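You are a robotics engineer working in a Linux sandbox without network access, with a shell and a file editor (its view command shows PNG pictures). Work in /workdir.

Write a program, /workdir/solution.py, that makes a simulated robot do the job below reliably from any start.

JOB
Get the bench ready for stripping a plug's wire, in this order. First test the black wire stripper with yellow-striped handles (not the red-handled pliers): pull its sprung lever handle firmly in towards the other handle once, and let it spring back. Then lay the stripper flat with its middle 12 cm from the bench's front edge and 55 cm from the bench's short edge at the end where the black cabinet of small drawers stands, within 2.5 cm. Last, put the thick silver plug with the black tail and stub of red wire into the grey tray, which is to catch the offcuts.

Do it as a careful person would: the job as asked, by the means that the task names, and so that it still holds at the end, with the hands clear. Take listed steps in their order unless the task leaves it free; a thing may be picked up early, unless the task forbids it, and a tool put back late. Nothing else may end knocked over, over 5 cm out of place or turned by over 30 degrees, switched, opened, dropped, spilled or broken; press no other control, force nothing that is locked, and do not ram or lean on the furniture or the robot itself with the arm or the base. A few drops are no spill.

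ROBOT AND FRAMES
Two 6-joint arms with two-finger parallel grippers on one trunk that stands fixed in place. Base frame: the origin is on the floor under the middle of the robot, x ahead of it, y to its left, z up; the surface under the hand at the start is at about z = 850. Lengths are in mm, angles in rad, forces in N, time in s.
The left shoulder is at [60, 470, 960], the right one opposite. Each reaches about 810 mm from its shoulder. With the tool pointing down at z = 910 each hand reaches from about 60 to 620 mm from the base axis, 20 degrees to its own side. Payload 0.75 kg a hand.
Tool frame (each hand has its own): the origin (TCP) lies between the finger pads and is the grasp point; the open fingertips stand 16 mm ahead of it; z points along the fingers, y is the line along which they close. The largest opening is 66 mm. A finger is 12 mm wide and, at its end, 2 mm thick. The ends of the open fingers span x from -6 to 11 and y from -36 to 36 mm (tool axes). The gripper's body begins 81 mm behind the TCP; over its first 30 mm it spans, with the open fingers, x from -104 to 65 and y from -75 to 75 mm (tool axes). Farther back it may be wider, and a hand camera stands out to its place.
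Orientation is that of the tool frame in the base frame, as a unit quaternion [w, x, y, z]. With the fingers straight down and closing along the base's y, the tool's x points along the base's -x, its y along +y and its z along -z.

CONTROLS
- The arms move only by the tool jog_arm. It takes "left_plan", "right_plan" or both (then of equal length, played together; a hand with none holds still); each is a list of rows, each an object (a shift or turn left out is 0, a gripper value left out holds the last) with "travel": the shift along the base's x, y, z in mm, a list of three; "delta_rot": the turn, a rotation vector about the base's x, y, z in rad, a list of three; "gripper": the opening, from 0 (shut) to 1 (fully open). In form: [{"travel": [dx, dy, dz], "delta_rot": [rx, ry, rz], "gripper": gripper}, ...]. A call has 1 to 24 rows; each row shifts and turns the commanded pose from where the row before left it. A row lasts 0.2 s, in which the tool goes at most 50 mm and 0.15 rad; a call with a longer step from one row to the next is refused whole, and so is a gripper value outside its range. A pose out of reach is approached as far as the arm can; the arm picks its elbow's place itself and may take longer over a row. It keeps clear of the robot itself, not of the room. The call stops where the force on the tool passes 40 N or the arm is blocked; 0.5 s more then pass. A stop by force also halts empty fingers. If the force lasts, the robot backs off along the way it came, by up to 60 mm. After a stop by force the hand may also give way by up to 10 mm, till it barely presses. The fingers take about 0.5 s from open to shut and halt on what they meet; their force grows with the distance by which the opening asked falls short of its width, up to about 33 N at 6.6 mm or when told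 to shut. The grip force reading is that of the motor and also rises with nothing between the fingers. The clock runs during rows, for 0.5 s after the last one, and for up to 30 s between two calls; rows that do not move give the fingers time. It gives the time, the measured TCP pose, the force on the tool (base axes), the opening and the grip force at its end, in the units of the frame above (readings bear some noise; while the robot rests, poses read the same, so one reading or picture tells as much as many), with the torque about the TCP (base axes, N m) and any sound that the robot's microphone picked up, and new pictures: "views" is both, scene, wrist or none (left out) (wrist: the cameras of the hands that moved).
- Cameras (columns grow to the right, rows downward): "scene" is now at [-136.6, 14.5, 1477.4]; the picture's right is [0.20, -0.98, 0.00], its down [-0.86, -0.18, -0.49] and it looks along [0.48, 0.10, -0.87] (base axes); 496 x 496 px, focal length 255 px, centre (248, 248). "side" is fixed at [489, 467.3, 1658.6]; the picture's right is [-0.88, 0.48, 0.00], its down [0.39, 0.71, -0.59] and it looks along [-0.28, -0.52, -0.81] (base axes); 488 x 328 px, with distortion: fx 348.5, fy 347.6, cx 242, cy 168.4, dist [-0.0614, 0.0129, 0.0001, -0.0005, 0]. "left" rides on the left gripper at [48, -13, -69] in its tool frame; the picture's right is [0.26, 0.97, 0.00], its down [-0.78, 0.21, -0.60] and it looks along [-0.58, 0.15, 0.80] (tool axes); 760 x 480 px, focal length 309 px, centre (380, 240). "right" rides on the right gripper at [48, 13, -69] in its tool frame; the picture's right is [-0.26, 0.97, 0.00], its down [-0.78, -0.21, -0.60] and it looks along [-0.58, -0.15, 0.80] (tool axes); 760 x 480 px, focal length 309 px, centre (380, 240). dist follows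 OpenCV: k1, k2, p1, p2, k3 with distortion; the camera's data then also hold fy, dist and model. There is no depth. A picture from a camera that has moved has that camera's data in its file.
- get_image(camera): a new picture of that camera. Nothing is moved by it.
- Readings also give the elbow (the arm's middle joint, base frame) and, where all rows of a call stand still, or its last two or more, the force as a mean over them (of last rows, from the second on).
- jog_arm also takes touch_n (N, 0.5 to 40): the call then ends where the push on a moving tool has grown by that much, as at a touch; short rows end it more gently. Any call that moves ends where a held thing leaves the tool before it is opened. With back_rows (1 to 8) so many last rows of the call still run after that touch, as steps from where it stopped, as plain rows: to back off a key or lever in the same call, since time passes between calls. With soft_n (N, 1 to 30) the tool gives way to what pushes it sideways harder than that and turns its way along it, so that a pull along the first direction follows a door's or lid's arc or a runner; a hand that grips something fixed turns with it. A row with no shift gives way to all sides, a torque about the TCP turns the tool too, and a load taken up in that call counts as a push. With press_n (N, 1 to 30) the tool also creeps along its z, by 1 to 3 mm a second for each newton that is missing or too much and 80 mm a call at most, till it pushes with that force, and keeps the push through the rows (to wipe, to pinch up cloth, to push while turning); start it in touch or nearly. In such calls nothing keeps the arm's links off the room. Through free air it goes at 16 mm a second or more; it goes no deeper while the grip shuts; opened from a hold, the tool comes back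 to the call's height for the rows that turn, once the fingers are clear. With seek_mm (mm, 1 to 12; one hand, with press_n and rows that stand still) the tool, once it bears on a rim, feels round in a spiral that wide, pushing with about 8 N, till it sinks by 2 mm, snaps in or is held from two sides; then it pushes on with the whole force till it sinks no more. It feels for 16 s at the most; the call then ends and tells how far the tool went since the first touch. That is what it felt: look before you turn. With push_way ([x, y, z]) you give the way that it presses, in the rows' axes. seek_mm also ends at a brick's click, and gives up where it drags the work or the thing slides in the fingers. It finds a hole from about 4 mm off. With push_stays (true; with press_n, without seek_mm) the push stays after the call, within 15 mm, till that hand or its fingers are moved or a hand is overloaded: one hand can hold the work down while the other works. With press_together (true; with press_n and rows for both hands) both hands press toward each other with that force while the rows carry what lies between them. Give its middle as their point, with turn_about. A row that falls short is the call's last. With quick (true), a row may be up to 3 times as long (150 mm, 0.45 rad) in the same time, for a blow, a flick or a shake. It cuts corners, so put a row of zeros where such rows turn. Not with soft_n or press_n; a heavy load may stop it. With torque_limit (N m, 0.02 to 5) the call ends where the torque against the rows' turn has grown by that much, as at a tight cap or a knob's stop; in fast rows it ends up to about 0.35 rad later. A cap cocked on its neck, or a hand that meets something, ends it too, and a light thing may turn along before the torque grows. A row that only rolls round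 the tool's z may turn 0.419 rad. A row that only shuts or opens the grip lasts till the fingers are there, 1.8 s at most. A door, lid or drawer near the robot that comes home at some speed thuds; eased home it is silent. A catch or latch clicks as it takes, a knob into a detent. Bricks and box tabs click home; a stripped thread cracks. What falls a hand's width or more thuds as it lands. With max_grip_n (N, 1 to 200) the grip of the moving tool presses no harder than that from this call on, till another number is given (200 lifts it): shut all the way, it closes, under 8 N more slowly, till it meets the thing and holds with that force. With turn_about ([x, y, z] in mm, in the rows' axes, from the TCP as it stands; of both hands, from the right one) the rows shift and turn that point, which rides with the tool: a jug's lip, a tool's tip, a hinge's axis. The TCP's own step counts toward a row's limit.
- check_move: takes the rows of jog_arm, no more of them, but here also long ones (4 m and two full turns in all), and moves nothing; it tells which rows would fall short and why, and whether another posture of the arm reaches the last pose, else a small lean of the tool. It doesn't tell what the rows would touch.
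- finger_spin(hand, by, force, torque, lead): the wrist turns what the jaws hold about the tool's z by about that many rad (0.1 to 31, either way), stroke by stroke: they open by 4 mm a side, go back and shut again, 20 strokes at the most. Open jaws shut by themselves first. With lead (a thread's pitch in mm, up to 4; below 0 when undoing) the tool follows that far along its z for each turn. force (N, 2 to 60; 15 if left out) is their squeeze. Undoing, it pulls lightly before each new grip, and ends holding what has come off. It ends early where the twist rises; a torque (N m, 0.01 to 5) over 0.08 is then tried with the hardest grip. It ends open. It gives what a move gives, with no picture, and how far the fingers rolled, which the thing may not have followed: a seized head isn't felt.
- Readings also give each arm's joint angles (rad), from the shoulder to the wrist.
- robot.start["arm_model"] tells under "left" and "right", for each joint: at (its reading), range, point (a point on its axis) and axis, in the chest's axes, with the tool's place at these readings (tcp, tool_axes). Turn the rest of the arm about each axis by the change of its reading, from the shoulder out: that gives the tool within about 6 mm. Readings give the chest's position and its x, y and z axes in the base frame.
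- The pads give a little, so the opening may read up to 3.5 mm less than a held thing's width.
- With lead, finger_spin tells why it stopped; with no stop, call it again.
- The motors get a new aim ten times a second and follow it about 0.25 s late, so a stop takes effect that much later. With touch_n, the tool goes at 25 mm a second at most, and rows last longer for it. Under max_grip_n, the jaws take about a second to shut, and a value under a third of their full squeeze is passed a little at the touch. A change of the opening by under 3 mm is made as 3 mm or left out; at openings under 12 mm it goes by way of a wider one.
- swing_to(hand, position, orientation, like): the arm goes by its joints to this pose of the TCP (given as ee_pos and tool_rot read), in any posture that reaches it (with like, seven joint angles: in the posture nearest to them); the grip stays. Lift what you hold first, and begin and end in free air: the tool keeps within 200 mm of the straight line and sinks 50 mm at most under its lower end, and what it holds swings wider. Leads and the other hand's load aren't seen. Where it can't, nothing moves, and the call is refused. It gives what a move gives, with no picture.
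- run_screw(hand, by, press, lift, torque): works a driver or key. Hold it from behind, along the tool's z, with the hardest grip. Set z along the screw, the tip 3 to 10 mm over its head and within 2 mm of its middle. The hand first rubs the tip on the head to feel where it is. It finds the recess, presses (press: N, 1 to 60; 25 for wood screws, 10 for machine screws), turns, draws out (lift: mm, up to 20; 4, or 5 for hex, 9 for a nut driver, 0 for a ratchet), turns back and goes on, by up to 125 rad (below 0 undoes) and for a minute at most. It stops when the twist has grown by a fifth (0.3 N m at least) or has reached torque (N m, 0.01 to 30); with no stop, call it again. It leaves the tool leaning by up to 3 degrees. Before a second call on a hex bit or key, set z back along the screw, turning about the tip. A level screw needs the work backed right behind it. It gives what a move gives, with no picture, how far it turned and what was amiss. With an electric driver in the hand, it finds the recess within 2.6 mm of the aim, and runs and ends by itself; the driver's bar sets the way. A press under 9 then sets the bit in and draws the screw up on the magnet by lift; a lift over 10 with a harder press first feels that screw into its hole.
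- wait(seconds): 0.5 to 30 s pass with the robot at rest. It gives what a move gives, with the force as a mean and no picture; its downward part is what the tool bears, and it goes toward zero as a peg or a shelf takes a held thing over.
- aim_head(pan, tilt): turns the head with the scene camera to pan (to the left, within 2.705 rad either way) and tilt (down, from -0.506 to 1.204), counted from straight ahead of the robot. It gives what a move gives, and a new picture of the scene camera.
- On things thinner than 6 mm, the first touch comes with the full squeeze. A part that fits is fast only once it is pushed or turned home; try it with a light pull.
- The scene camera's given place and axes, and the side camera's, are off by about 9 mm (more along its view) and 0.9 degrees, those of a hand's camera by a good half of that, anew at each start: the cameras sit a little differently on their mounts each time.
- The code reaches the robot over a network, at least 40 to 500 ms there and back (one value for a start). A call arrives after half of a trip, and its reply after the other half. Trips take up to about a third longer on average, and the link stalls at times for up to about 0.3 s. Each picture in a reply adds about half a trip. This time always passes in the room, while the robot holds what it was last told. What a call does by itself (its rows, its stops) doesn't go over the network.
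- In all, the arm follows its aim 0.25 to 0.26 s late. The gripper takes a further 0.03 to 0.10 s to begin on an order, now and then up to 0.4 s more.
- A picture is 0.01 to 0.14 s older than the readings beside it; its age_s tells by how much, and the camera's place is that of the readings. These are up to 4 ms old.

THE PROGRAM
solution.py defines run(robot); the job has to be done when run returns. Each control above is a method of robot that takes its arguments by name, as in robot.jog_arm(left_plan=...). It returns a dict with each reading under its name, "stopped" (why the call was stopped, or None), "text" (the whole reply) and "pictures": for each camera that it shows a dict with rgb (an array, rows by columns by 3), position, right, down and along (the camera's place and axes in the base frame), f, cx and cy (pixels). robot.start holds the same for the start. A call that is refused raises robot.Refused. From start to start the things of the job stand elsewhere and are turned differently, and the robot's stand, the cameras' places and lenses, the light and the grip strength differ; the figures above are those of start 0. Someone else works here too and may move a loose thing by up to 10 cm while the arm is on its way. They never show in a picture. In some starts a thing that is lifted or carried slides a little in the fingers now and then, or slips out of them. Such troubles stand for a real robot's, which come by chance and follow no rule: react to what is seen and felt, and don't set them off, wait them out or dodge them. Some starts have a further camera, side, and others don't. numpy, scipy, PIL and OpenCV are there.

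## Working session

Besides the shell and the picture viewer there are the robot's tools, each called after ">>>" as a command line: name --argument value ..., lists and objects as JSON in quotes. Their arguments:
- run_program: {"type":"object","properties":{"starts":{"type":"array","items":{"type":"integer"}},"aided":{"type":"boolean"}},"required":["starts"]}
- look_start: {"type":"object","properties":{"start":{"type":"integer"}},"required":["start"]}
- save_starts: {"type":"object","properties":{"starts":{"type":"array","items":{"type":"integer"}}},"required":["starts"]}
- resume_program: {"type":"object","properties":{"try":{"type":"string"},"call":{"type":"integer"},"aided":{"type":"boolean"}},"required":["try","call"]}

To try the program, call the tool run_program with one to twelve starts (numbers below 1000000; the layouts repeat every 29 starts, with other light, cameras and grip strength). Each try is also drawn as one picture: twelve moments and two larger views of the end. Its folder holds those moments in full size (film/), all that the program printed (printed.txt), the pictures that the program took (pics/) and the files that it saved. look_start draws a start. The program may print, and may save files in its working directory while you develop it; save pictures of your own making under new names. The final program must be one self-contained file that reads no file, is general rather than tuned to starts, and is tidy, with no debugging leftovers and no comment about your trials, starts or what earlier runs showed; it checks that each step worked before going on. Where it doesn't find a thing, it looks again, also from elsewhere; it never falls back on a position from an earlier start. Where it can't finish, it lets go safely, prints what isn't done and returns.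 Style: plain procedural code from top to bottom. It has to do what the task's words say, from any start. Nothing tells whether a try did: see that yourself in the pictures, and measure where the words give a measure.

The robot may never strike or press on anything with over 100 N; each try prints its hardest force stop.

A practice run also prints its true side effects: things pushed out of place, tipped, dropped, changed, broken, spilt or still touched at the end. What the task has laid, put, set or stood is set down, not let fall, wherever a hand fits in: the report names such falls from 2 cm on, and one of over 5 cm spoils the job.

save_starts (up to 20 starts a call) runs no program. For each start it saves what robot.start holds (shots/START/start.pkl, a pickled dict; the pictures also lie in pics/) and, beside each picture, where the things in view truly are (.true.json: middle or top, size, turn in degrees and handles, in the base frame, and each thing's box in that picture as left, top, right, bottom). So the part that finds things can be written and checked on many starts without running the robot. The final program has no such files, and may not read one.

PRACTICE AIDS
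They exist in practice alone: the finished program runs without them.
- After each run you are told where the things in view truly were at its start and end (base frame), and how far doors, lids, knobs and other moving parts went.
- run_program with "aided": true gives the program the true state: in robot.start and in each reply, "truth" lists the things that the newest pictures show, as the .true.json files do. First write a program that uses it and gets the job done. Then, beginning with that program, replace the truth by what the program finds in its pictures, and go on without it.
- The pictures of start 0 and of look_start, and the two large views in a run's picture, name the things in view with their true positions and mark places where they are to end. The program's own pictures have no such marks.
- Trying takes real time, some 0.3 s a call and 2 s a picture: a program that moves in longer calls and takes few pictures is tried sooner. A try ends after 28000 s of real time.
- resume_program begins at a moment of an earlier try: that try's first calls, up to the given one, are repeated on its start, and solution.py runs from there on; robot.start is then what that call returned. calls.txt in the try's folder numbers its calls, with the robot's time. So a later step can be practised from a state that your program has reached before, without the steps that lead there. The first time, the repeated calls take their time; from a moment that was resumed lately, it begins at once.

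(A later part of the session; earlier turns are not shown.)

```bash
cd /workdir && cat -n solution.py | sed -n 1,380p
```

```text
     1	"""Test the wire stripper, lay it at its place on the bench, and put the silver plug into the grey tray.
     2	
     3	Lengths are in mm and angles in rad. A hand's pose is [x, y, z, yaw, roll, pitch]: with all angles zero the
     4	fingers point down and the camera looks ahead; pitch leans the hand about the line along which the fingers close.
     5	"""
     6	import cv2
     7	import numpy as np
     8	from scipy.ndimage import gaussian_filter1d
     9	from scipy.optimize import least_squares
    10	from scipy.spatial.transform import Rotation
    11	
    12	BENCH_Z = 850.0
    13	FROM_FRONT, FROM_END = 120.0, 550.0
    14	FRONT, END = np.pi, np.pi / 2  # the directions in which these two edges lie
    15	FULL_OPENING = 66.0
    16	FINGERTIP = np.array([3.0, 0.0, 16.0])  # the middle between the fingertips, in the tool frame
    17	WRIST_BEHIND_TIPS = 216.0
    18	EASY_REACH = 535.0  # shoulder to wrist; a straighter arm mistakes its own friction for a collision
    19	ROLL_COST = {"left": 25.0, "right": 2.0}  # the flat stripper needs level fingertips, the round plug doesn't
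    20	UP = np.array([0.0, 0.0, 1.0])
    21	DOWNWARD = np.diag([-1.0, 1.0, -1.0])
    22	FINGER_EDGES = np.array([[(8, 34.7, 16), (14.2, 47.3, -14)], [(8, 33, 16), (-2, 33, 16)],
    23	                         [(-2, 33, 16), (-12.2, 35.7, -14)]])
    24	CIRCLE = np.c_[np.cos(np.arange(16) * np.pi / 8), np.sin(np.arange(16) * np.pi / 8)]
    25	
    26	
    27	def bar(start, end, width, z):
    28	    return np.array([(*(point + width / 2 * way), z) for point in (start, end) for way in CIRCLE])
    29	
    30	
    31	def tube(start, end, first_radius, last_radius):
    32	    return np.array([(x, radius * a, 8 - 0.1 * x + radius * b)
    33	                     for x, radius in ((start, first_radius), (end, last_radius)) for a, b in CIRCLE])
    34	
    35	
    36	# Each thing: the hand that deals with it, the spot that this hand comes down over and the stages in which it does,
    37	# the least scores at which the thing counts as seen, and its parts as convex bodies, each with the look that it has.
    38	# The stripper's origin is its rivet, with x toward the handles and y toward the lever; the plug's x points to its tail.
    39	STRIPPER = {
    40	    "hand": "left", "spot": np.array([62.0, -2.2, 0.0]), "standoffs": (160, 85, 35),
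    41	    "least": {"score": 0.25}, "level": 10.0, "step": 2.0, "turn": 360, "rim": 8,
    42	    "parts": [("dark", bar((0, 0), (0, 0), 22, 10)),
    43	              ("dark", bar((-14, 7), (-53, 8), 11, 10)), ("dark", bar((-14, -7), (-53, -8), 11, 10)),
    44	              ("dark", bar((10, 4), (34, 15), 7, 10)), ("dark", bar((10, -4), (34, -15), 7, 10)),
    45	              ("shaded", bar((38, 16.2), (106, 29), 12, 7)), ("yellow", bar((43, 17.3), (100, 28), 7, 13)),
    46	              ("shaded", bar((38, -17.6), (66, -26.4), 12, 7)), ("yellow", bar((44, -20), (66, -26.4), 7, 13)),
    47	              ("shaded", bar((66, -26.4), (106, -31), 12, 7)), ("yellow", bar((62, -25.6), (100, -30.5), 7, 13))]}
    48	PLUG = {
    49	    "hand": "right", "spot": np.array([-16.0, 0.0, 0.0]), "standoffs": (160, 85, 40),
    50	    "least": {"score": 0.37, "black": 0.3, "silver": 0.35}, "level": 9.0, "step": 1.0, "turn": 360, "rim": 7,
    51	    "parts": [("black", tube(-38, -38, 7.5, 7.5)), ("silver", tube(-38, -14, 9, 9)), ("silver", tube(-14, 2, 9, 7)),
    52	              ("black", tube(3, 26, 5.5, 4.5)), ("red", tube(27, 37, 2, 2))]}
    53	PLUG_ON_GREY = dict(PLUG, least={"score": 0.3, "lighter": 0.3, "darker": 0.2}, parts=[
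    54	    ({"black": "darker", "silver": "lighter"}.get(cue, cue), body) for cue, body in PLUG["parts"]])
    55	TRAY_HALF = np.array([55.0, 45.0])
    56	TRAY = {
    57	    "hand": "right", "spot": np.zeros(3), "standoffs": (160, 100),
    58	    "least": {"score": 0.6}, "level": 25.0, "step": 1.5, "turn": 180, "rim": 12,
    59	    "parts": [("grey", np.array([(*TRAY_HALF * (x, y), 25) for x in (-1, 1) for y in (-1, 1)]))]}
    60	STRIPES = np.array([[(41.4, -18.9), (48, -21.2), (58, -24.4), (72, -27.4), (85, -29), (96, -30.1), (103.7, -30.9)],
    61	                    [(40.1, 16.6), (48, 18.2), (58, 20.1), (72, 22.7), (85, 25.3), (96, 27.3), (102.3, 28.5)]])
    62	STRIPPER_MIDDLE = np.array([27.5, -7.0, 0.0])
    63	CARRY_SPOT, CARRY_TURN = np.array([45.0, 17.6, 0.0]), 0.19
    64	SQUEEZED_WIDTH, HANDLE_WIDTH, PLUG_WIDTH = (40, 51), (5, 17), (13, 26)  # openings that tell of a good grip
    65	PLUG_RADIUS = 9.5
    66	
    67	
    68	# ---------------------------------------------------------------- geometry
    69	
    70	def turn_z(angle):
    71	    return Rotation.from_rotvec([0.0, 0.0, angle]).as_matrix()
    72	
    73	
    74	def turned(angles):
    75	    return Rotation.from_euler("ZXY", angles).as_matrix()
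    76	
    77	
    78	def wrap(angle, about=0.0, period=2 * np.pi):
    79	    return about + (angle - about + period / 2) % period - period / 2
    80	
    81	
    82	def heading(rotation):
    83	    return np.arctan2(rotation[1, 0], rotation[0, 0])
    84	
    85	
    86	def tool_frame(reply, hand):
    87	    w, x, y, z = reply[hand + "_tool_rot"]
    88	    return np.array(reply[hand + "_ee_pos"], float), Rotation.from_quat([x, y, z, w]).as_matrix()
    89	
    90	
    91	# ---------------------------------------------------------------- pictures
    92	
    93	def project(view, points):
    94	    """Pixel indices (column, row) of points."""
    95	    local = (np.asarray(points, float) - view["position"]) @ view["axes"].T
    96	    return local[..., :2] / np.maximum(local[..., 2:], 1.0) * view["f"] + view["centre"]
    97	
    98	
    99	def sample(image, pixels):
   100	    return cv2.remap(image, pixels.astype(np.float32), None, cv2.INTER_LINEAR)
   101	
   102	
   103	def plain_view(picture):
   104	    """A picture's camera, its colours as logarithms, and the mask of the pixels that are free to use."""
   105	    return {"light": np.log(picture["rgb"].astype(np.float32) + 12), "f": picture["f"],
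   106	            "position": np.array(picture["position"], float),
   107	            "axes": np.array([picture["right"], picture["down"], picture["along"]], float),
   108	            "centre": np.array([picture["cx"], picture["cy"]]) - 0.5,
   109	            "free": np.ones(picture["rgb"].shape[:2], np.float32)}
   110	
   111	
   112	def view_in_frame(view, origin, rotation):
   113	    return dict(view, position=(view["position"] - origin) @ rotation, axes=view["axes"] @ rotation)
   114	
   115	
   116	def find_mount(reply, hand):
   117	    """How clearly the outline of the open fingers shows, and where it puts the hand's camera in the tool frame."""
   118	    view = view_in_frame(plain_view(reply["pictures"][hand]), *tool_frame(reply, hand))
   119	    points, normals = [], []
   120	    for side in (-1, 1):
   121	        inside = project(view, [3, 33 * side, 8])
   122	        for edge in FINGER_EDGES * [1, side, 1]:
   123	            a, b = project(view, edge)
   124	            normal = np.array([b[1] - a[1], a[0] - b[0]]) / np.linalg.norm(b - a)
   125	            points += list(np.linspace(edge[0], edge[1], 12)[1:-1])
   126	            normals += [normal * np.sign(normal @ (a - inside))] * 10
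   127	    points, normals = np.array(points), np.array(normals)
   128	    grey = cv2.GaussianBlur(view["light"].mean(2), (0, 0), 0.8)
   129	    shift = np.zeros(3)
   130	    for span, step, gap in ((19.5, 1.5, 4), (3, 0.5, 2), (0.75, 0.15, 1)):
   131	        steps = np.arange(-span, span + step / 2, step)
   132	        shifts = shift + np.stack(np.meshgrid(steps, steps, steps), -1).reshape(-1, 3)
   133	        pixels = project(view, points - shifts[:, None])
   134	        contrast = np.tanh(sample(grey, pixels + gap * normals) - sample(grey, pixels - gap * normals)).mean(1)
   135	        shift = shifts[contrast.argmax()]
   136	    return contrast.max(), tuple(view["position"] + shift)
   137	
   138	
   139	def hand_view(reply, hand, mount):
   140	    """A hand camera's picture, seen from the camera's true mount, with the fingers masked out."""
   141	    position, rotation = tool_frame(reply, hand)
   142	    view = dict(plain_view(reply["pictures"][hand]), position=position + rotation @ mount)
   143	    inner = reply[hand + "_opening"] / 2
   144	    for side in (-1, 1):
   145	        tip = [(x, side * (inner + y), 17) for x in (-3, 9) for y in (-1, 3)]
   146	        root = [(x, side * (inner + y), -14) for x in (-12, 17) for y in (-1, 16)]
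   147	        tip, root = (project(view, position + np.array(part) @ rotation.T) for part in (tip, root))
   148	        outline = np.vstack([tip, tip + 8 * (root - tip)]).astype(np.int32)
   149	        cv2.fillConvexPoly(view["free"], cv2.convexHull(outline), 0)
   150	    return view
   151	
   152	
   153	def ramp(value, low, high):
   154	    return np.clip((value - low) / (high - low), 0, 1)
   155	
   156	
   157	def local_mean(image, mask, size):
   158	    """The mean of the masked pixels round each pixel."""
   159	    total, weight = (cv2.blur(cv2.blur(part.astype(np.float32), (size, size)), (size, size))
   160	                     for part in (image * mask, mask))
   161	    return (total + 1e-3 * image[mask].mean()) / (weight + 1e-3)
   162	
   163	
   164	def cue_maps(view, xs, ys, z):
   165	    """The picture laid on a level plane, rows along x: how much each place looks like each kind of part.
   166	
   167	    The maps run from 0 to 1. Light and tint count relative to the surface round about.
   168	    """
   169	    pixels = project(view, np.stack(np.meshgrid(xs, ys, [z], indexing="ij"), -1)[:, :, 0])
   170	    light, seen = sample(view["light"], pixels), sample(view["free"], pixels) > 0.99
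   171	    if seen.sum() < 100:
   172	        return None
   173	    size = int(120 / (xs[1] - xs[0])) | 1
   174	    grey, redness, yellowness = light.mean(2), light[..., 0] - light[..., 1], light[..., 1] - light[..., 2]
   175	    bright = seen & (grey >= np.percentile(grey[seen], 80) - 0.4)
   176	    exposed = light.max(2) < np.log(255)
   177	    warmth = redness + yellowness
   178	    bare = bright & exposed & (warmth < 0.55)
   179	    bare = bare & (warmth > np.percentile(warmth[bare], 90) - 0.14) if bare.sum() > 100 else bright
   180	    shade = local_mean(grey, bright, size) - grey
   181	    redness, yellowness = (tint - local_mean(tint, bare, size) for tint in (redness, yellowness))
   182	    coolness = -(redness + yellowness) * exposed
   183	    dark, yellow = ramp(shade, 0.3, 0.9), ramp(yellowness, 0.1, 0.35)
   184	    silver = np.float32(ramp(coolness, 0.02, 0.12) * ramp(shade, 1.2, 0.7))
   185	    glints = cv2.morphologyEx(silver, cv2.MORPH_CLOSE, np.ones((size // 10 | 1,) * 2, np.uint8))
   186	    relief = grey - cv2.medianBlur(np.uint8(40 * grey), size // 3 | 1) / 40
   187	    cues = {"lighter": ramp(relief, 0.08, 0.3), "darker": ramp(-relief, 0.1, 0.4),
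   188	            "dark": dark, "yellow": yellow, "shaded": np.maximum(ramp(shade, 0.15, 0.5), yellow),
   189	            "black": dark * ramp(coolness, -0.04, 0.06), "red": ramp(redness, 0.1, 0.35),
   190	            "silver": np.where(exposed, silver, glints),
   191	            "grey": ramp(coolness + 0.1 * np.minimum(shade, 0.8), 0.07, 0.2) * ramp(shade, 0.0, 0.2)}
   192	    return {cue: np.where(seen, value, 0.5 * (cue == "grey")).astype(np.float32) for cue, value in cues.items()}
   193	
   194	
   195	def stencils(shape, yaw, sight, step, half):
   196	    """A shape as the camera at sight sees it: weights for the parts of each look, and for a rim round the whole."""
   197	    cues = sorted({cue for cue, _ in shape["parts"]})
   198	    canvas = np.zeros((3 * (2 * half + 1),) * 2, np.uint8)
   199	    parts = [(cue, body @ turn_z(yaw).T - shape["level"] * UP) for cue, body in shape["parts"]]
   200	    for cue, body in sorted(parts, key=lambda part: part[1].mean(0) @ sight):
   201	        flat = (body - body[:, 2:] * (sight - body) / (sight[2] - body[:, 2:]))[:, 1::-1]
   202	        outline = cv2.convexHull(np.round((flat / step + half) * 3 + 1).astype(np.int32))
   203	        cv2.fillConvexPoly(canvas, outline, cues.index(cue) + 1)
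   204	    masks = [cv2.resize(np.float32(canvas == index + 1), None, fx=1 / 3, fy=1 / 3, interpolation=cv2.INTER_AREA)
   205	             for index in range(len(cues))]
   206	    away = cv2.distanceTransform(np.uint8(sum(masks) < 0.25), cv2.DIST_L2, 3) * step
   207	    rim = np.float32((away > 2) & (away <= 2 + shape["rim"]))
   208	    return {cue: mask / (mask.sum() + 1) for cue, mask in zip(cues, masks)}, rim / rim.sum()
   209	
   210	
   211	def match(view, shape, centre, span, step, count):
   212	    """The likeliest places of a shape within span of centre, best first."""
   213	    sight = view["position"] - [centre[0], centre[1], BENCH_Z + shape["level"]]
   214	    size = max(np.linalg.norm(body, axis=1).max() for _, body in shape["parts"])
   215	    pad = int((size + shape["rim"] + 20) / step)
   216	    xs, ys = (middle + step * np.arange(-int(half / step) - pad, int(half / step) + pad + 1)
   217	              for middle, half in zip(centre, np.broadcast_to(span, 2)))
   218	    maps = cue_maps(view, xs, ys, BENCH_Z + shape["level"])
   219	    if maps is None:
   220	        return []
   221	    xs, ys, best = xs[pad:-pad], ys[pad:-pad], None
   222	    anything = np.max([maps[cue] for cue, _ in shape["parts"]], axis=0)
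   223	    for yaw in np.radians(range(0, shape["turn"], 4)):
   224	        masks, rim = stencils(shape, yaw, sight, step, pad)
   225	        clutter = cv2.matchTemplate(anything, rim, cv2.TM_CCORR)
   226	        scores = {cue: cv2.matchTemplate(maps[cue], mask, cv2.TM_CCORR) - clutter for cue, mask in masks.items()}
   227	        mean = sum(scores.values()) / len(scores)
   228	        trial = np.array([mean, np.full_like(mean, yaw), *scores.values()])
   229	        best = trial if best is None else np.where(mean > best[0], trial, best)
   230	    found = []
   231	    for _ in range(count):
   232	        i, j = np.unravel_index(best[0].argmax(), best[0].shape)
   233	        score, yaw, *parts = best[:, i, j].tolist()
   234	        found.append({"origin": np.array([xs[i], ys[j], BENCH_Z]), "rotation": turn_z(yaw), "score": score,
   235	                      **dict(zip(scores, parts))})
   236	        best[0][np.hypot(xs[:, None] - xs[i], ys - ys[j]) < 50] = -1
   237	    return found
   238	
   239	
   240	def stripper_outline():
   241	    """Points round the yellow stripes and the rivet: place, outward direction, and the colour that marks them."""
   242	    outline = []
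   243	    yellow, white = (0.5, 0.5, -1.0), (0.3, 0.3, 0.3)
   244	    for stripe in STRIPES:
   245	        line = np.c_[stripe, np.full(len(stripe), 13.5)]
   246	        along = np.gradient(line, axis=0)
   247	        along /= np.linalg.norm(along, axis=1)[:, None]
   248	        outline += [(line[0], -along[0], yellow), (line[-1], along[-1], yellow)] * 2
   249	        for point, across, width in zip(line[1:-1], np.cross(along, UP)[1:-1], (2.5, 3, 3, 3.2, 3)):
   250	            outline += [(point + width * way, way, yellow) for way in (across, -across)]
   251	    for angle in np.arange(8) * np.pi / 4:
   252	        way = turn_z(angle)[:, 0]
   253	        outline.append((3.85 * way + 13.8 * UP, way, white))
   254	    return [np.array(column) for column in zip(*outline)]
   255	
   256	
   257	def fit_stripper(view, guess):
   258	    """The stripper's pose in all six freedoms; its score is the share of the outline that fits."""
   259	    points, outward, colours = stripper_outline()
   260	    image = cv2.GaussianBlur(np.exp(view["light"]), (0, 0), 0.7)
   261	    pose = first = np.r_[guess["origin"], heading(guess["rotation"]), 0, 0]
   262	
   263	    def pixels(pose, local):
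   264	        return project(view, pose[:3] + local @ turned(pose[3:]).T)
   265	
   266	    def misses(pose):
   267	        return np.sum((pixels(pose, points) - edges) * normals, 1)
   268	
   269	    def cost(pose):
   270	        sag = (view["position"] - pose[:3]) @ turned(pose[3:])[:, 2] - (view["position"][2] - BENCH_Z)
   271	        return np.r_[np.arcsinh(misses(pose)[clear] / (0.3 * reach)), sag / 4,
   272	                     (pose - first) / [30, 30, 30, 1, 0.04, 0.04]]
   273	
   274	    for reach in (6.0, 4.0, 2.5, 2.0):
   275	        offsets = np.linspace(-reach, reach, 25)
   276	        lines = pixels(pose, points[:, None] + offsets[:, None] * outward[:, None])
   277	        fall = -np.gradient(np.einsum("nsc,nc->ns", sample(image, lines), colours), offsets, axis=1)
   278	        clear = (fall.max(1) > 8) & (sample(view["free"], lines).min(1) > 0.99)
   279	        weight = np.maximum(fall - 0.6 * fall.max(1, keepdims=True), 1e-9)
   280	        edges = np.einsum("ns,nsc->nc", weight / weight.sum(1, keepdims=True), lines)
   281	        tangents = pixels(pose, points + np.cross(outward, UP)) - pixels(pose, points)
   282	        normals = tangents[:, ::-1] * [1, -1] / np.linalg.norm(tangents, axis=1)[:, None]
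   283	        pose = least_squares(cost, pose, x_scale=[1, 1, 1, 0.01, 0.01, 0.01]).x
   284	    return {"origin": pose[:3], "rotation": turned(pose[3:]), "score": np.mean(clear & (np.abs(misses(pose)) < 1.5))}
   285	
   286	
   287	def spot_on(thing, spot):
   288	    return thing["origin"] + thing["rotation"] @ spot
   289	
   290	
   291	def taken_along(thing, start, end):
   292	    """A thing as it lies after the hand has carried it from one pose to another."""
   293	    turn = turn_z(end[3] - start[3])
   294	    return {"origin": np.r_[end[:2], start[2]] + turn @ (thing["origin"] - start[:3]), "rotation": turn @ thing["rotation"]}
   295	
   296	
   297	def see(view, shape, near, span):
   298	    """The thing of that shape within span of a place, or None."""
   299	    for thing in match(view, shape, near, span, shape["step"], 3):
   300	        print("  see", thing["origin"][:2].round(), round(np.degrees(heading(thing["rotation"]))), {k: round(thing[k], 2) for k in list(thing)[2:]})  # DEBUG
   301	        if all(thing[key] > least for key, least in shape["least"].items()):
   302	            if shape is not STRIPPER:
   303	                return thing
   304	            thing = fit_stripper(view, thing)
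   305	            print("  fit", round(thing["score"], 2), thing["origin"].round(1), Rotation.from_matrix(thing["rotation"]).as_euler("ZXY", degrees=True).round(1))  # DEBUG
   306	            if thing["score"] > 0.55:
   307	                return thing
   308	    return None
   309	
   310	
   311	def edge_distance(view, point, direction, low, high, blur):
   312	    """How far from a point on the bench its edge lies in about that direction, or None if no edge shows there."""
   313	    tone = view["light"].mean(2) + view["light"][..., 0] - view["light"][..., 2]
   314	    outs, alongs = np.arange(low - 20, high + 20, 1.0), np.arange(-200, 201, 4.0)
   315	    grid = np.stack(np.meshgrid(outs, alongs, [0.0], indexing="ij"), -1)[:, :, 0]
   316	    scores = np.zeros(len(outs) - 40)
   317	    for angle in direction + np.radians(np.arange(-9, 9.1, 0.5)):
   318	        pixels = project(view, point + grid @ turn_z(angle).T)
   319	        values, seen = sample(tone, pixels), sample(view["free"], pixels) > 0.99
   320	        falls = []
   321	        for gap in (blur, 15):
   322	            both = np.roll(seen, gap, 0) & np.roll(seen, -gap, 0)
   323	            fall = np.tanh(2 * (np.roll(values, gap, 0) - np.roll(values, -gap, 0))) * both
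   324	            falls.append(fall.sum(1) / (both.sum(1) + 8))
   325	        scores = np.maximum(scores, gaussian_filter1d(np.minimum(falls[0], 1.5 * falls[1]), blur / 2)[20:-20])
   326	    if scores.max() < 0.3:
   327	        return None
   328	    first = np.argmax(scores > 0.7 * scores.max())
   329	    print("  edge", round(direction, 1), round(outs[20 + first + scores[first:first + 3 * blur].argmax()], 1), scores[first:first + 3 * blur].max().round(2), round(outs[20 + scores.argmax()], 1), scores.max().round(2))  # DEBUG
   330	    return outs[20 + first + scores[first:first + 3 * blur].argmax()]
   331	
   332	
   333	# ---------------------------------------------------------------- moving
   334	
   335	def bearing(rig, hand, place):
   336	    """The direction from a hand's shoulder to a place; the wrist rolls almost half a turn either way from it."""
   337	    away = place[:2] - rig["shoulder"][hand][:2]
   338	    return np.arctan2(away[1], away[0])
   339	
   340	
   341	def hand_pose(rig, hand):
   342	    position, rotation = tool_frame(rig["reply"], hand)
   343	    yaw, roll, pitch = Rotation.from_matrix(rotation @ DOWNWARD).as_euler("ZXY")
   344	    return np.r_[position, wrap(yaw, bearing(rig, hand, position)), roll, pitch]
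   345	
   346	
   347	def opening(rig, hand):
   348	    return rig["reply"][hand + "_opening"]
   349	
   350	
   351	def lean_for(rig, hand, place, yaw, standoff=0.0):
   352	    """Angles with the least lean that bring the fingertips to standoff short of a place, with the arm at ease."""
   353	    rolls, pitches = (np.radians(grid.ravel()) for grid in np.meshgrid(np.arange(-38, 39), np.arange(-36, 27)))
   354	    angles = np.c_[np.full_like(rolls, yaw), rolls, pitches]
   355	    wrists = place + (WRIST_BEHIND_TIPS + standoff) * turned(angles)[:, :, 2]
   356	    strain = np.maximum(np.linalg.norm(wrists - rig["shoulder"][hand], axis=1) - EASY_REACH, 0)
   357	    return angles[np.argmin(pitches ** 2 + ROLL_COST[hand] * rolls ** 2 + (strain / 44) ** 2)]
   358	
   359	
   360	def hand_yaw(rig, hand, thing, turn=0.0):
   361	    """The yaw that sets the fingers across a thing; the left hand has its camera on the +x side where it can."""
   362	    ahead = bearing(rig, hand, thing["origin"])
   363	    yaw = wrap(heading(thing["rotation"]) + turn + np.pi, ahead)
   364	    return yaw if hand == "left" and abs(yaw - ahead) < 2.4 else wrap(yaw, ahead, np.pi)
   365	
   366	
   367	def tips_at(place, angles, standoff=0.0):
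   368	    """The pose that has the fingertips standoff short of a place."""
   369	    return np.r_[place - turned(angles) @ DOWNWARD @ (FINGERTIP + standoff * UP), angles]
   370	
   371	
   372	def at_height(pose, z):
   373	    return np.r_[pose[:2], z, pose[3:]]
   374	
   375	
   376	def move(rig, hand, pose, width=None, pace=40.0):
   377	    """Go straight from where the hand is to a pose; tells whether nothing stopped it."""
   378	    start = hand_pose(rig, hand)
   379	    count = int(max(np.linalg.norm((pose - start)[:3]) / pace, np.abs(pose - start)[3:].sum() / 0.14)) + 1
   380	    path = np.linspace(start, pose, count + 1)
```

```bash
cd /workdir && cat -n solution.py | sed -n 381,800p
```

```text
   381	    rows = [{"travel": (b - a)[:3].tolist(),
   382	             "delta_rot": Rotation.from_matrix(turned(b[3:]) @ turned(a[3:]).T).as_rotvec().tolist()}
   383	            for a, b in zip(path, path[1:])]
   384	    if width is not None:
   385	        rows[0]["gripper"] = width / FULL_OPENING
   386	    for first in range(0, count, 24):
   387	        rig["reply"] = rig["robot"].jog_arm(**{hand + "_plan": rows[first:first + 24]})
   388	        debug(rig, hand, pose)  # DEBUG
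   389	        if rig["reply"]["stopped"]:
   390	            return False
   391	    return True
   392	
   393	
   394	def lower(rig, hand, pose):
   395	    """Come down to a pose in short steps that make up for the soft joints; gives how far above it the hand ends."""
   396	    stalled = 0.0
   397	    for _ in range(14):
   398	        z = hand_pose(rig, hand)[2]
   399	        left = z - pose[2]
   400	        drop = min(left, max(9.0, left - 25))
   401	        if left < 1.2 or stalled > (4 if left < 7 else 25) or not move(rig, hand, at_height(pose, z - drop), pace=12.0):
   402	            break
   403	        stalled = stalled + drop if z - hand_pose(rig, hand)[2] < 0.3 * drop else 0.0
   404	    return hand_pose(rig, hand)[2] - pose[2]
   405	
   406	
   407	def rise(rig, hand, z):
   408	    """Go straight up until the hand is at least that high."""
   409	    pose = at_height(hand_pose(rig, hand), z)
   410	    for _ in range(4):
   411	        if hand_pose(rig, hand)[2] < z - 3:
   412	            move(rig, hand, pose, pace=25.0)
   413	
   414	
   415	def set_fingers(rig, hand, width, hold_rows=2):
   416	    """Open or shut the fingers; gives the opening at which they end."""
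   417	    rig["reply"] = rig["robot"].jog_arm(**{hand + "_plan": [{"gripper": width / FULL_OPENING}] + [{}] * hold_rows})
   418	    debug(rig, hand, None)  # DEBUG
   419	    return opening(rig, hand)
   420	
   421	
   422	def holds(rig, hand, widths):
   423	    return widths[0] < opening(rig, hand) < widths[1]
   424	
   425	
   426	def look(rig, hand):
   427	    rig["reply"] = rig["robot"].jog_arm(**{hand + "_plan": [{}]}, views="wrist")
   428	    if opening(rig, hand) > FULL_OPENING - 1:
   429	        rig["mount"][hand] = max(rig["mount"][hand], find_mount(rig["reply"], hand))
   430	    rig.setdefault("log", []).append((hand, np.array(rig["mount"][hand][1]), rig["reply"]))  # DEBUG
   431	    print("  look", len(rig["log"]) - 1)  # DEBUG
   432	    return hand_view(rig["reply"], hand, rig["mount"][hand][1])
   433	
   434	
   435	def look_round(rig, pan, tilt=0.9):
   436	    """A picture from the head camera, with both hands out of its way."""
   437	    park(rig)
   438	    rig["reply"] = rig["robot"].aim_head(pan=pan, tilt=tilt)
   439	    rig.setdefault("log", []).append(("scene", None, rig["reply"]))  # DEBUG
   440	    print("  scene", len(rig["log"]) - 1)  # DEBUG
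   441	    return plain_view(rig["reply"]["pictures"]["scene"])
   442	
   443	
   444	def fly(rig, hand, pose, width=FULL_OPENING):
   445	    """Take the empty hand to a pose, well above the things on the bench."""
   446	    if np.linalg.norm((hand_pose(rig, hand) - pose)[:2]) > 50:
   447	        rise(rig, hand, BENCH_Z + 100)
   448	    return move(rig, hand, pose, width) or move(rig, hand, pose, width, pace=20.0)
   449	
   450	
   451	def hover(rig, hand, place, yaw, standoff, width=FULL_OPENING):
   452	    """Take a picture with the fingers pointing at a place from standoff away."""
   453	    fly(rig, hand, tips_at(place, lean_for(rig, hand, place, yaw, standoff), standoff), width)
   454	    return look(rig, hand)
   455	
   456	
   457	def park(rig):
   458	    """Take the empty hands aside."""
   459	    for hand, shoulder in rig["shoulder"].items():
   460	        pose = np.array([shoulder[0] + 250, shoulder[1] * 0.95, BENCH_Z + 220, 0, 0, 0])
   461	        if np.linalg.norm((hand_pose(rig, hand) - pose)[:3]) > 40:
   462	            fly(rig, hand, pose)
   463	
   464	
   465	def carry(rig, hand, pose, widths):
   466	    """Take what the hand holds to a pose in short legs, which keep it low; tells whether it got there, still held."""
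   467	    start = hand_pose(rig, hand)
   468	    legs = int(max(np.linalg.norm((pose - start)[:2]) / 55, abs(pose[3] - start[3]) / 0.6)) + 1
   469	    for leg in np.linspace(start, pose, legs + 1)[1:]:
   470	        if not holds(rig, hand, widths):
   471	            return False
   472	        move(rig, hand, at_height(leg, pose[2]), pace=20.0)
   473	    return holds(rig, hand, widths) and np.linalg.norm((hand_pose(rig, hand) - pose)[:2]) < 25
   474	
   475	
   476	def set_down(rig, hand, pose):
   477	    """Lower what the hand holds to a pose, let go of it and draw back; fingers that have lost it only draw back."""
   478	    if opening(rig, hand) > 4:
   479	        lower(rig, hand, pose)
   480	    if opening(rig, hand) > 4:
   481	        set_fingers(rig, hand, min(opening(rig, hand) + 14, FULL_OPENING))
   482	    rise(rig, hand, pose[2] + 50)
   483	
   484	
   485	def print(*a):  # DEBUG
   486	    open("trace.txt", "a").write(" ".join(map(str, a)) + "\n")  # DEBUG
   487	
   488	
   489	def debug(rig, hand, pose):  # DEBUG
   490	    r = rig["reply"]; now = hand_pose(rig, hand)  # DEBUG
   491	    wrist = np.linalg.norm(now[:3] + 200 * turned(now[3:])[:, 2] - rig["shoulder"][hand])  # DEBUG
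   492	    print(f"{hand[0]} t{r['clock']:.0f}", now[:3].round(1), np.degrees(now[3:]).round(), "err", "" if pose is None else (now - pose)[:3].round(1), f"w{wrist:.0f} F{np.linalg.norm(r[hand + '_force']):.0f} Fz{r[hand + '_force'][2]:.0f} o{r[hand + '_opening']} g{r[hand + '_grasp_force']:.0f}", r["stopped"] or "", [k + str(r[k]) for k in r if "reach" in k or "sound" in k or "heard" in k] or "")  # DEBUG
   493	
   494	
   495	# ---------------------------------------------------------------- finding
   496	
   497	def find_bench(rig):
   498	    """Where the bench's front edge and its end lie, roughly, from the head camera."""
   499	    for pan, tilt in ((0.15, 0.9), (0.4, 0.95), (0.0, 1.0), (0.6, 0.8)):
   500	        view = look_round(rig, pan, tilt)
   501	        ahead = edge_distance(view, np.array([500.0, 0.0, BENCH_Z]), FRONT, 50, 450, 5)
   502	        if ahead is None:
   503	            continue
   504	        end = edge_distance(view, np.array([700 - ahead, 0.0, BENCH_Z]), END, 350, 900, 7)
   505	        if end is not None:
   506	            rig["front"], rig["end"] = 500 - ahead, end
   507	            return True
   508	    return False
   509	
   510	
   511	def guesses(rig, shape, last):
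   512	    """Where to look for a thing: where it was last seen, where the head camera shows its like, then all over."""
   513	    if last is not None:
   514	        yield last
   515	    shoulder = rig["shoulder"][shape["hand"]]
   516	    for pan in (0.15, -0.3, 0.55):
   517	        for thing in match(look_round(rig, pan), shape, (rig["front"] + 200, 0), (190, 520), 2.5, 3):
   518	            print("  guess", thing["origin"][:2].round(), round(thing["score"], 2))  # DEBUG
   519	            if thing["score"] > shape["least"]["score"] / 2 and np.linalg.norm(thing["origin"] - shoulder) < 790:
   520	                yield thing
   521	    for depth, share in ((90, 0.9), (90, 0.5), (90, 0.1), (250, 0.1), (250, 0.5), (250, 0.9)):
   522	        yield {"origin": np.array([rig["front"] + depth, share * shoulder[1], BENCH_Z]), "rotation": np.eye(3)}
   523	
   524	
   525	def close_in(rig, shape, thing):
   526	    """Come down over a thing in stages, following it in the pictures; gives it as last seen, or None."""
   527	    hand, stage = shape["hand"], 0
   528	    for _ in range(len(shape["standoffs"]) + 6):
   529	        standoff, place, yaw = shape["standoffs"][stage], spot_on(thing, shape["spot"]), hand_yaw(rig, hand, thing)
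   530	        view = hover(rig, hand, place - 0.2 * standoff * turn_z(yaw)[:, 0], yaw, standoff)
   531	        seen = see(view, shape, thing["origin"], 40 if stage else 130)
   532	        if seen is None:
   533	            if stage == 0:
   534	                return None
   535	            stage = 0
   536	            continue
   537	        moved = np.linalg.norm(spot_on(seen, shape["spot"]) - place) > 6 + 0.15 * standoff
   538	        twisted = abs(wrap(heading(seen["rotation"]) - heading(thing["rotation"]), 0, np.pi)) > 0.1 + 0.002 * standoff
   539	        thing = seen
   540	        if not (moved or twisted):
   541	            stage += 1
   542	        if stage == len(shape["standoffs"]):
   543	            return thing
   544	    return None
   545	
   546	
   547	def find(rig, shape, last=None):
   548	    """Bring a thing's hand close over it; gives the thing as seen from there, or None if it shows nowhere."""
   549	    for guess in guesses(rig, shape, last):
   550	        thing = close_in(rig, shape, guess)
   551	        if thing is not None:
   552	            return thing
   553	    return None
   554	
   555	
   556	# ---------------------------------------------------------------- the stripper
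   557	
   558	def level_of(stripper):
   559	    """How the bench's top is tilted in the readings of the moment, as the stripper lying on it shows."""
   560	    return stripper["rotation"] @ turn_z(-heading(stripper["rotation"]))
   561	
   562	
   563	def land_on_stripper(rig, stripper, spot, angles):
   564	    """Lower the left fingertips to the bench at a spot on the stripper; tells whether they got there."""
   565	    yaw, roll, pitch = Rotation.from_matrix(level_of(stripper) @ turned(angles)).as_euler("ZXY")
   566	    clearance = 1.5 + np.abs(np.sin(angles[1:])) @ [opening(rig, "left") / 2, 5]
   567	    pose = tips_at(spot_on(stripper, spot + clearance * UP), [wrap(yaw, angles[0]), roll, pitch])
   568	    return lower(rig, "left", pose) < 5
   569	
   570	
   571	def test_stripper(rig):
   572	    """Squeeze the handles together once and see the lever spring back."""
   573	    for _ in range(5):
   574	        stripper = rig["stripper"] = find(rig, STRIPPER, rig["stripper"])
   575	        if stripper is None:
   576	            return False
   577	        place = spot_on(stripper, STRIPPER["spot"])
   578	        angles = lean_for(rig, "left", place, hand_yaw(rig, "left", stripper))
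   579	        squeezed = False
   580	        if land_on_stripper(rig, stripper, STRIPPER["spot"], angles):
   581	            between = see(look(rig, "left"), STRIPPER, stripper["origin"], 20)
   582	            if between is not None and np.linalg.norm(spot_on(between, STRIPPER["spot"]) - place) < 9:
   583	                set_fingers(rig, "left", 0, 6)
   584	                squeezed = holds(rig, "left", SQUEEZED_WIDTH)
   585	                set_fingers(rig, "left", FULL_OPENING, 3)
   586	        rise(rig, "left", BENCH_Z + 70)
   587	        if squeezed:
   588	            # The stripper's outline fits only while its handles stand apart.
   589	            rig["stripper"] = see(look(rig, "left"), STRIPPER, stripper["origin"], 30) or find(rig, STRIPPER, stripper)
   590	            return rig["stripper"] is not None
   591	    return False
   592	
   593	
   594	def way_to_goal(rig):
   595	    """The shift that the stripper still needs, or None; each edge is measured in one picture with the stripper."""
   596	    middle = spot_on(rig["stripper"], STRIPPER_MIDDLE)
   597	    to_end, to_front = rig["end"] - middle[1], middle[0] - rig["front"]
   598	    gaps = {}
   599	    for direction, rough, offset, yaw, standoff, width in (
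   600	            (END, to_end, [-50, to_end / 2, 0], -0.3, 285, 8),
   601	            (FRONT, to_front, [-0.15 * to_front, 30, 0], -np.pi / 2, 200, FULL_OPENING)):
   602	        view = hover(rig, "left", middle + offset, yaw, standoff, width)
   603	        seen = see(view, STRIPPER, rig["stripper"]["origin"], 70)
   604	        if seen is None:
   605	            return None
   606	        view = view_in_frame(view, spot_on(seen, STRIPPER_MIDDLE), level_of(seen))
   607	        gaps[direction] = edge_distance(view, np.zeros(3), direction, rough - 80, rough + 80, 3)
   608	        if gaps[direction] is None:
   609	            return None
   610	    rig["stripper"] = seen
   611	    return np.array([FROM_FRONT - gaps[FRONT], gaps[END] - FROM_END, 0.0])
   612	
   613	
   614	def shift_stripper(rig, shift):
   615	    """Carry the stripper by one handle, which doesn't work the lever, and lay it along the front edge."""
   616	    stripper = rig["stripper"]
   617	    place, middle = spot_on(stripper, CARRY_SPOT), spot_on(stripper, STRIPPER_MIDDLE)
   618	    yaw = hand_yaw(rig, "left", stripper, CARRY_TURN)
   619	    turn = CARRY_TURN - np.pi / 2 - yaw
   620	    angles = lean_for(rig, "left", place, yaw)
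   621	    there = lean_for(rig, "left", middle + shift + turn_z(turn) @ (place - middle), yaw + turn)
   622	    angles[2] = min(angles[2], there[2]) if angles[2] <= 0 else angles[2]
   623	    set_fingers(rig, "left", 28, 1)
   624	    if not land_on_stripper(rig, stripper, CARRY_SPOT, angles):
   625	        rise(rig, "left", BENCH_Z + 70)
   626	        return
   627	    set_fingers(rig, "left", 0, 3)
   628	    start = hand_pose(rig, "left")
   629	    goal = np.r_[middle + shift + turn_z(turn) @ (start[:3] - middle), start[3:] + [turn, 0, 0]]
   630	    if holds(rig, "left", HANDLE_WIDTH):
   631	        rise(rig, "left", start[2] + 20)
   632	    if not carry(rig, "left", at_height(goal, start[2] + 22), HANDLE_WIDTH):
   633	        goal = at_height(hand_pose(rig, "left"), start[2])
   634	    set_down(rig, "left", goal)
   635	    rig["stripper"] = taken_along(stripper, start, goal)
   636	
   637	
   638	def lay_stripper(rig, tolerance=10.0):
   639	    """Measure where the stripper lies, and shift it until that is its place."""
   640	    for attempt in range(9):
   641	        shift = way_to_goal(rig)
   642	        print("shift", shift)  # DEBUG
   643	        if shift is not None and np.abs(shift).max() < max(tolerance, min(9 + attempt, 16)):
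   644	            return True
   645	        measured = rig["stripper"]
   646	        rig["stripper"] = find(rig, STRIPPER, measured)
   647	        if rig["stripper"] is None:
   648	            return False
   649	        if shift is not None and np.linalg.norm(rig["stripper"]["origin"] - measured["origin"]) < 35:
   650	            shift_stripper(rig, shift)
   651	    return False
   652	
   653	
   654	# ---------------------------------------------------------------- the plug
   655	
   656	def grip_plug(rig, plug):
   657	    """Shut the right fingers on the plug's barrel; tells whether they hold it."""
   658	    place = spot_on(plug, PLUG["spot"]) + PLUG_RADIUS * UP
   659	    angles = lean_for(rig, "right", place, hand_yaw(rig, "right", plug))
   660	    room = PLUG_RADIUS - 1.5 - np.abs(np.sin(angles[1:])) @ [PLUG_RADIUS + 2, 5]
   661	    set_fingers(rig, "right", 40, 1)
   662	    if lower(rig, "right", tips_at(place, angles, -room / np.prod(np.cos(angles[1:])))) > 9:
   663	        return False
   664	    set_fingers(rig, "right", 0, 3)
   665	    if not holds(rig, "right", PLUG_WIDTH):
   666	        set_fingers(rig, "right", 40)
   667	    return holds(rig, "right", PLUG_WIDTH)
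   668	
   669	
   670	def shift_plug(rig, plug, tray):
   671	    """Carry the gripped plug just over the tray's rim and lay it along the tray; gives it as it was left."""
   672	    start = hand_pose(rig, "right")
   673	    held = (plug["origin"] + PLUG_RADIUS * UP - start[:3]) @ turned(start[3:])
   674	    angles = np.array([hand_yaw(rig, "right", tray), 0, start[5]])
   675	    lookout = tips_at(tray["origin"] - 32 * turn_z(angles[0])[:, 0], angles)
   676	    floor = BENCH_Z + PLUG_RADIUS + 2.5 - (turned(angles) @ held)[2]
   677	    rise(rig, "right", start[2] + 36)
   678	    goal = start
   679	    if carry(rig, "right", at_height(lookout, floor + 35), PLUG_WIDTH):
   680	        tray = see(look(rig, "right"), dict(TRAY, least={"score": 0.35}), tray["origin"], 20)
   681	        if tray is not None:
   682	            angles[0] = wrap(heading(tray["rotation"]), angles[0], np.pi)
   683	            goal = at_height(np.r_[tray["origin"] - turned(angles) @ held, angles], floor)
   684	    if not carry(rig, "right", at_height(goal, floor + 35), PLUG_WIDTH):
   685	        goal = at_height(hand_pose(rig, "right"), floor)
   686	    set_down(rig, "right", goal)
   687	    return taken_along(plug, start, goal)
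   688	
   689	
   690	def put_plug(rig):
   691	    """Put the plug into the tray and see that all of it lies within."""
   692	    tray = plug = None
   693	    for _ in range(7):
   694	        tray = find(rig, TRAY, tray)
   695	        if tray is None:
   696	            return False
   697	        inside = plug and see(look(rig, "right"), PLUG_ON_GREY, tray["origin"], 50)
   698	        if inside:
   699	            ends = [(spot_on(inside, [x, 0, 0]) - tray["origin"]) @ tray["rotation"] for x in (-38, 36)]
   700	            print("ends", np.round(ends))  # DEBUG
   701	            if np.all(np.abs(ends)[:, :2] < TRAY_HALF):
   702	                return True
   703	        plug = inside and close_in(rig, PLUG_ON_GREY, inside) or find(rig, PLUG, plug)
   704	        if plug is None:
   705	            return False
   706	        if grip_plug(rig, plug):
   707	            plug = shift_plug(rig, plug, tray)
   708	    return False
   709	
   710	
   711	# ---------------------------------------------------------------- the job
   712	
   713	def run(robot):
   714	    np.set_printoptions(suppress=True)  # DEBUG
   715	    start, hands = robot.start, ("left", "right")
   716	    rig = {"robot": robot, "reply": start, "stripper": None,
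   717	           "mount": {hand: find_mount(start, hand) for hand in hands},
   718	           "shoulder": {hand: np.add(start["chest position"], start["arm_model"][hand]["point"][1]) for hand in hands}}
   719	    try:  # DEBUG
   720	        print(find_bench(rig) and test_stripper(rig) and lay_stripper(rig) and put_plug(rig))
   721	        park(rig)
   722	    finally:  # DEBUG
   723	        import pickle; pickle.dump(rig["log"], open("log.pkl", "wb"))  # DEBUG
```

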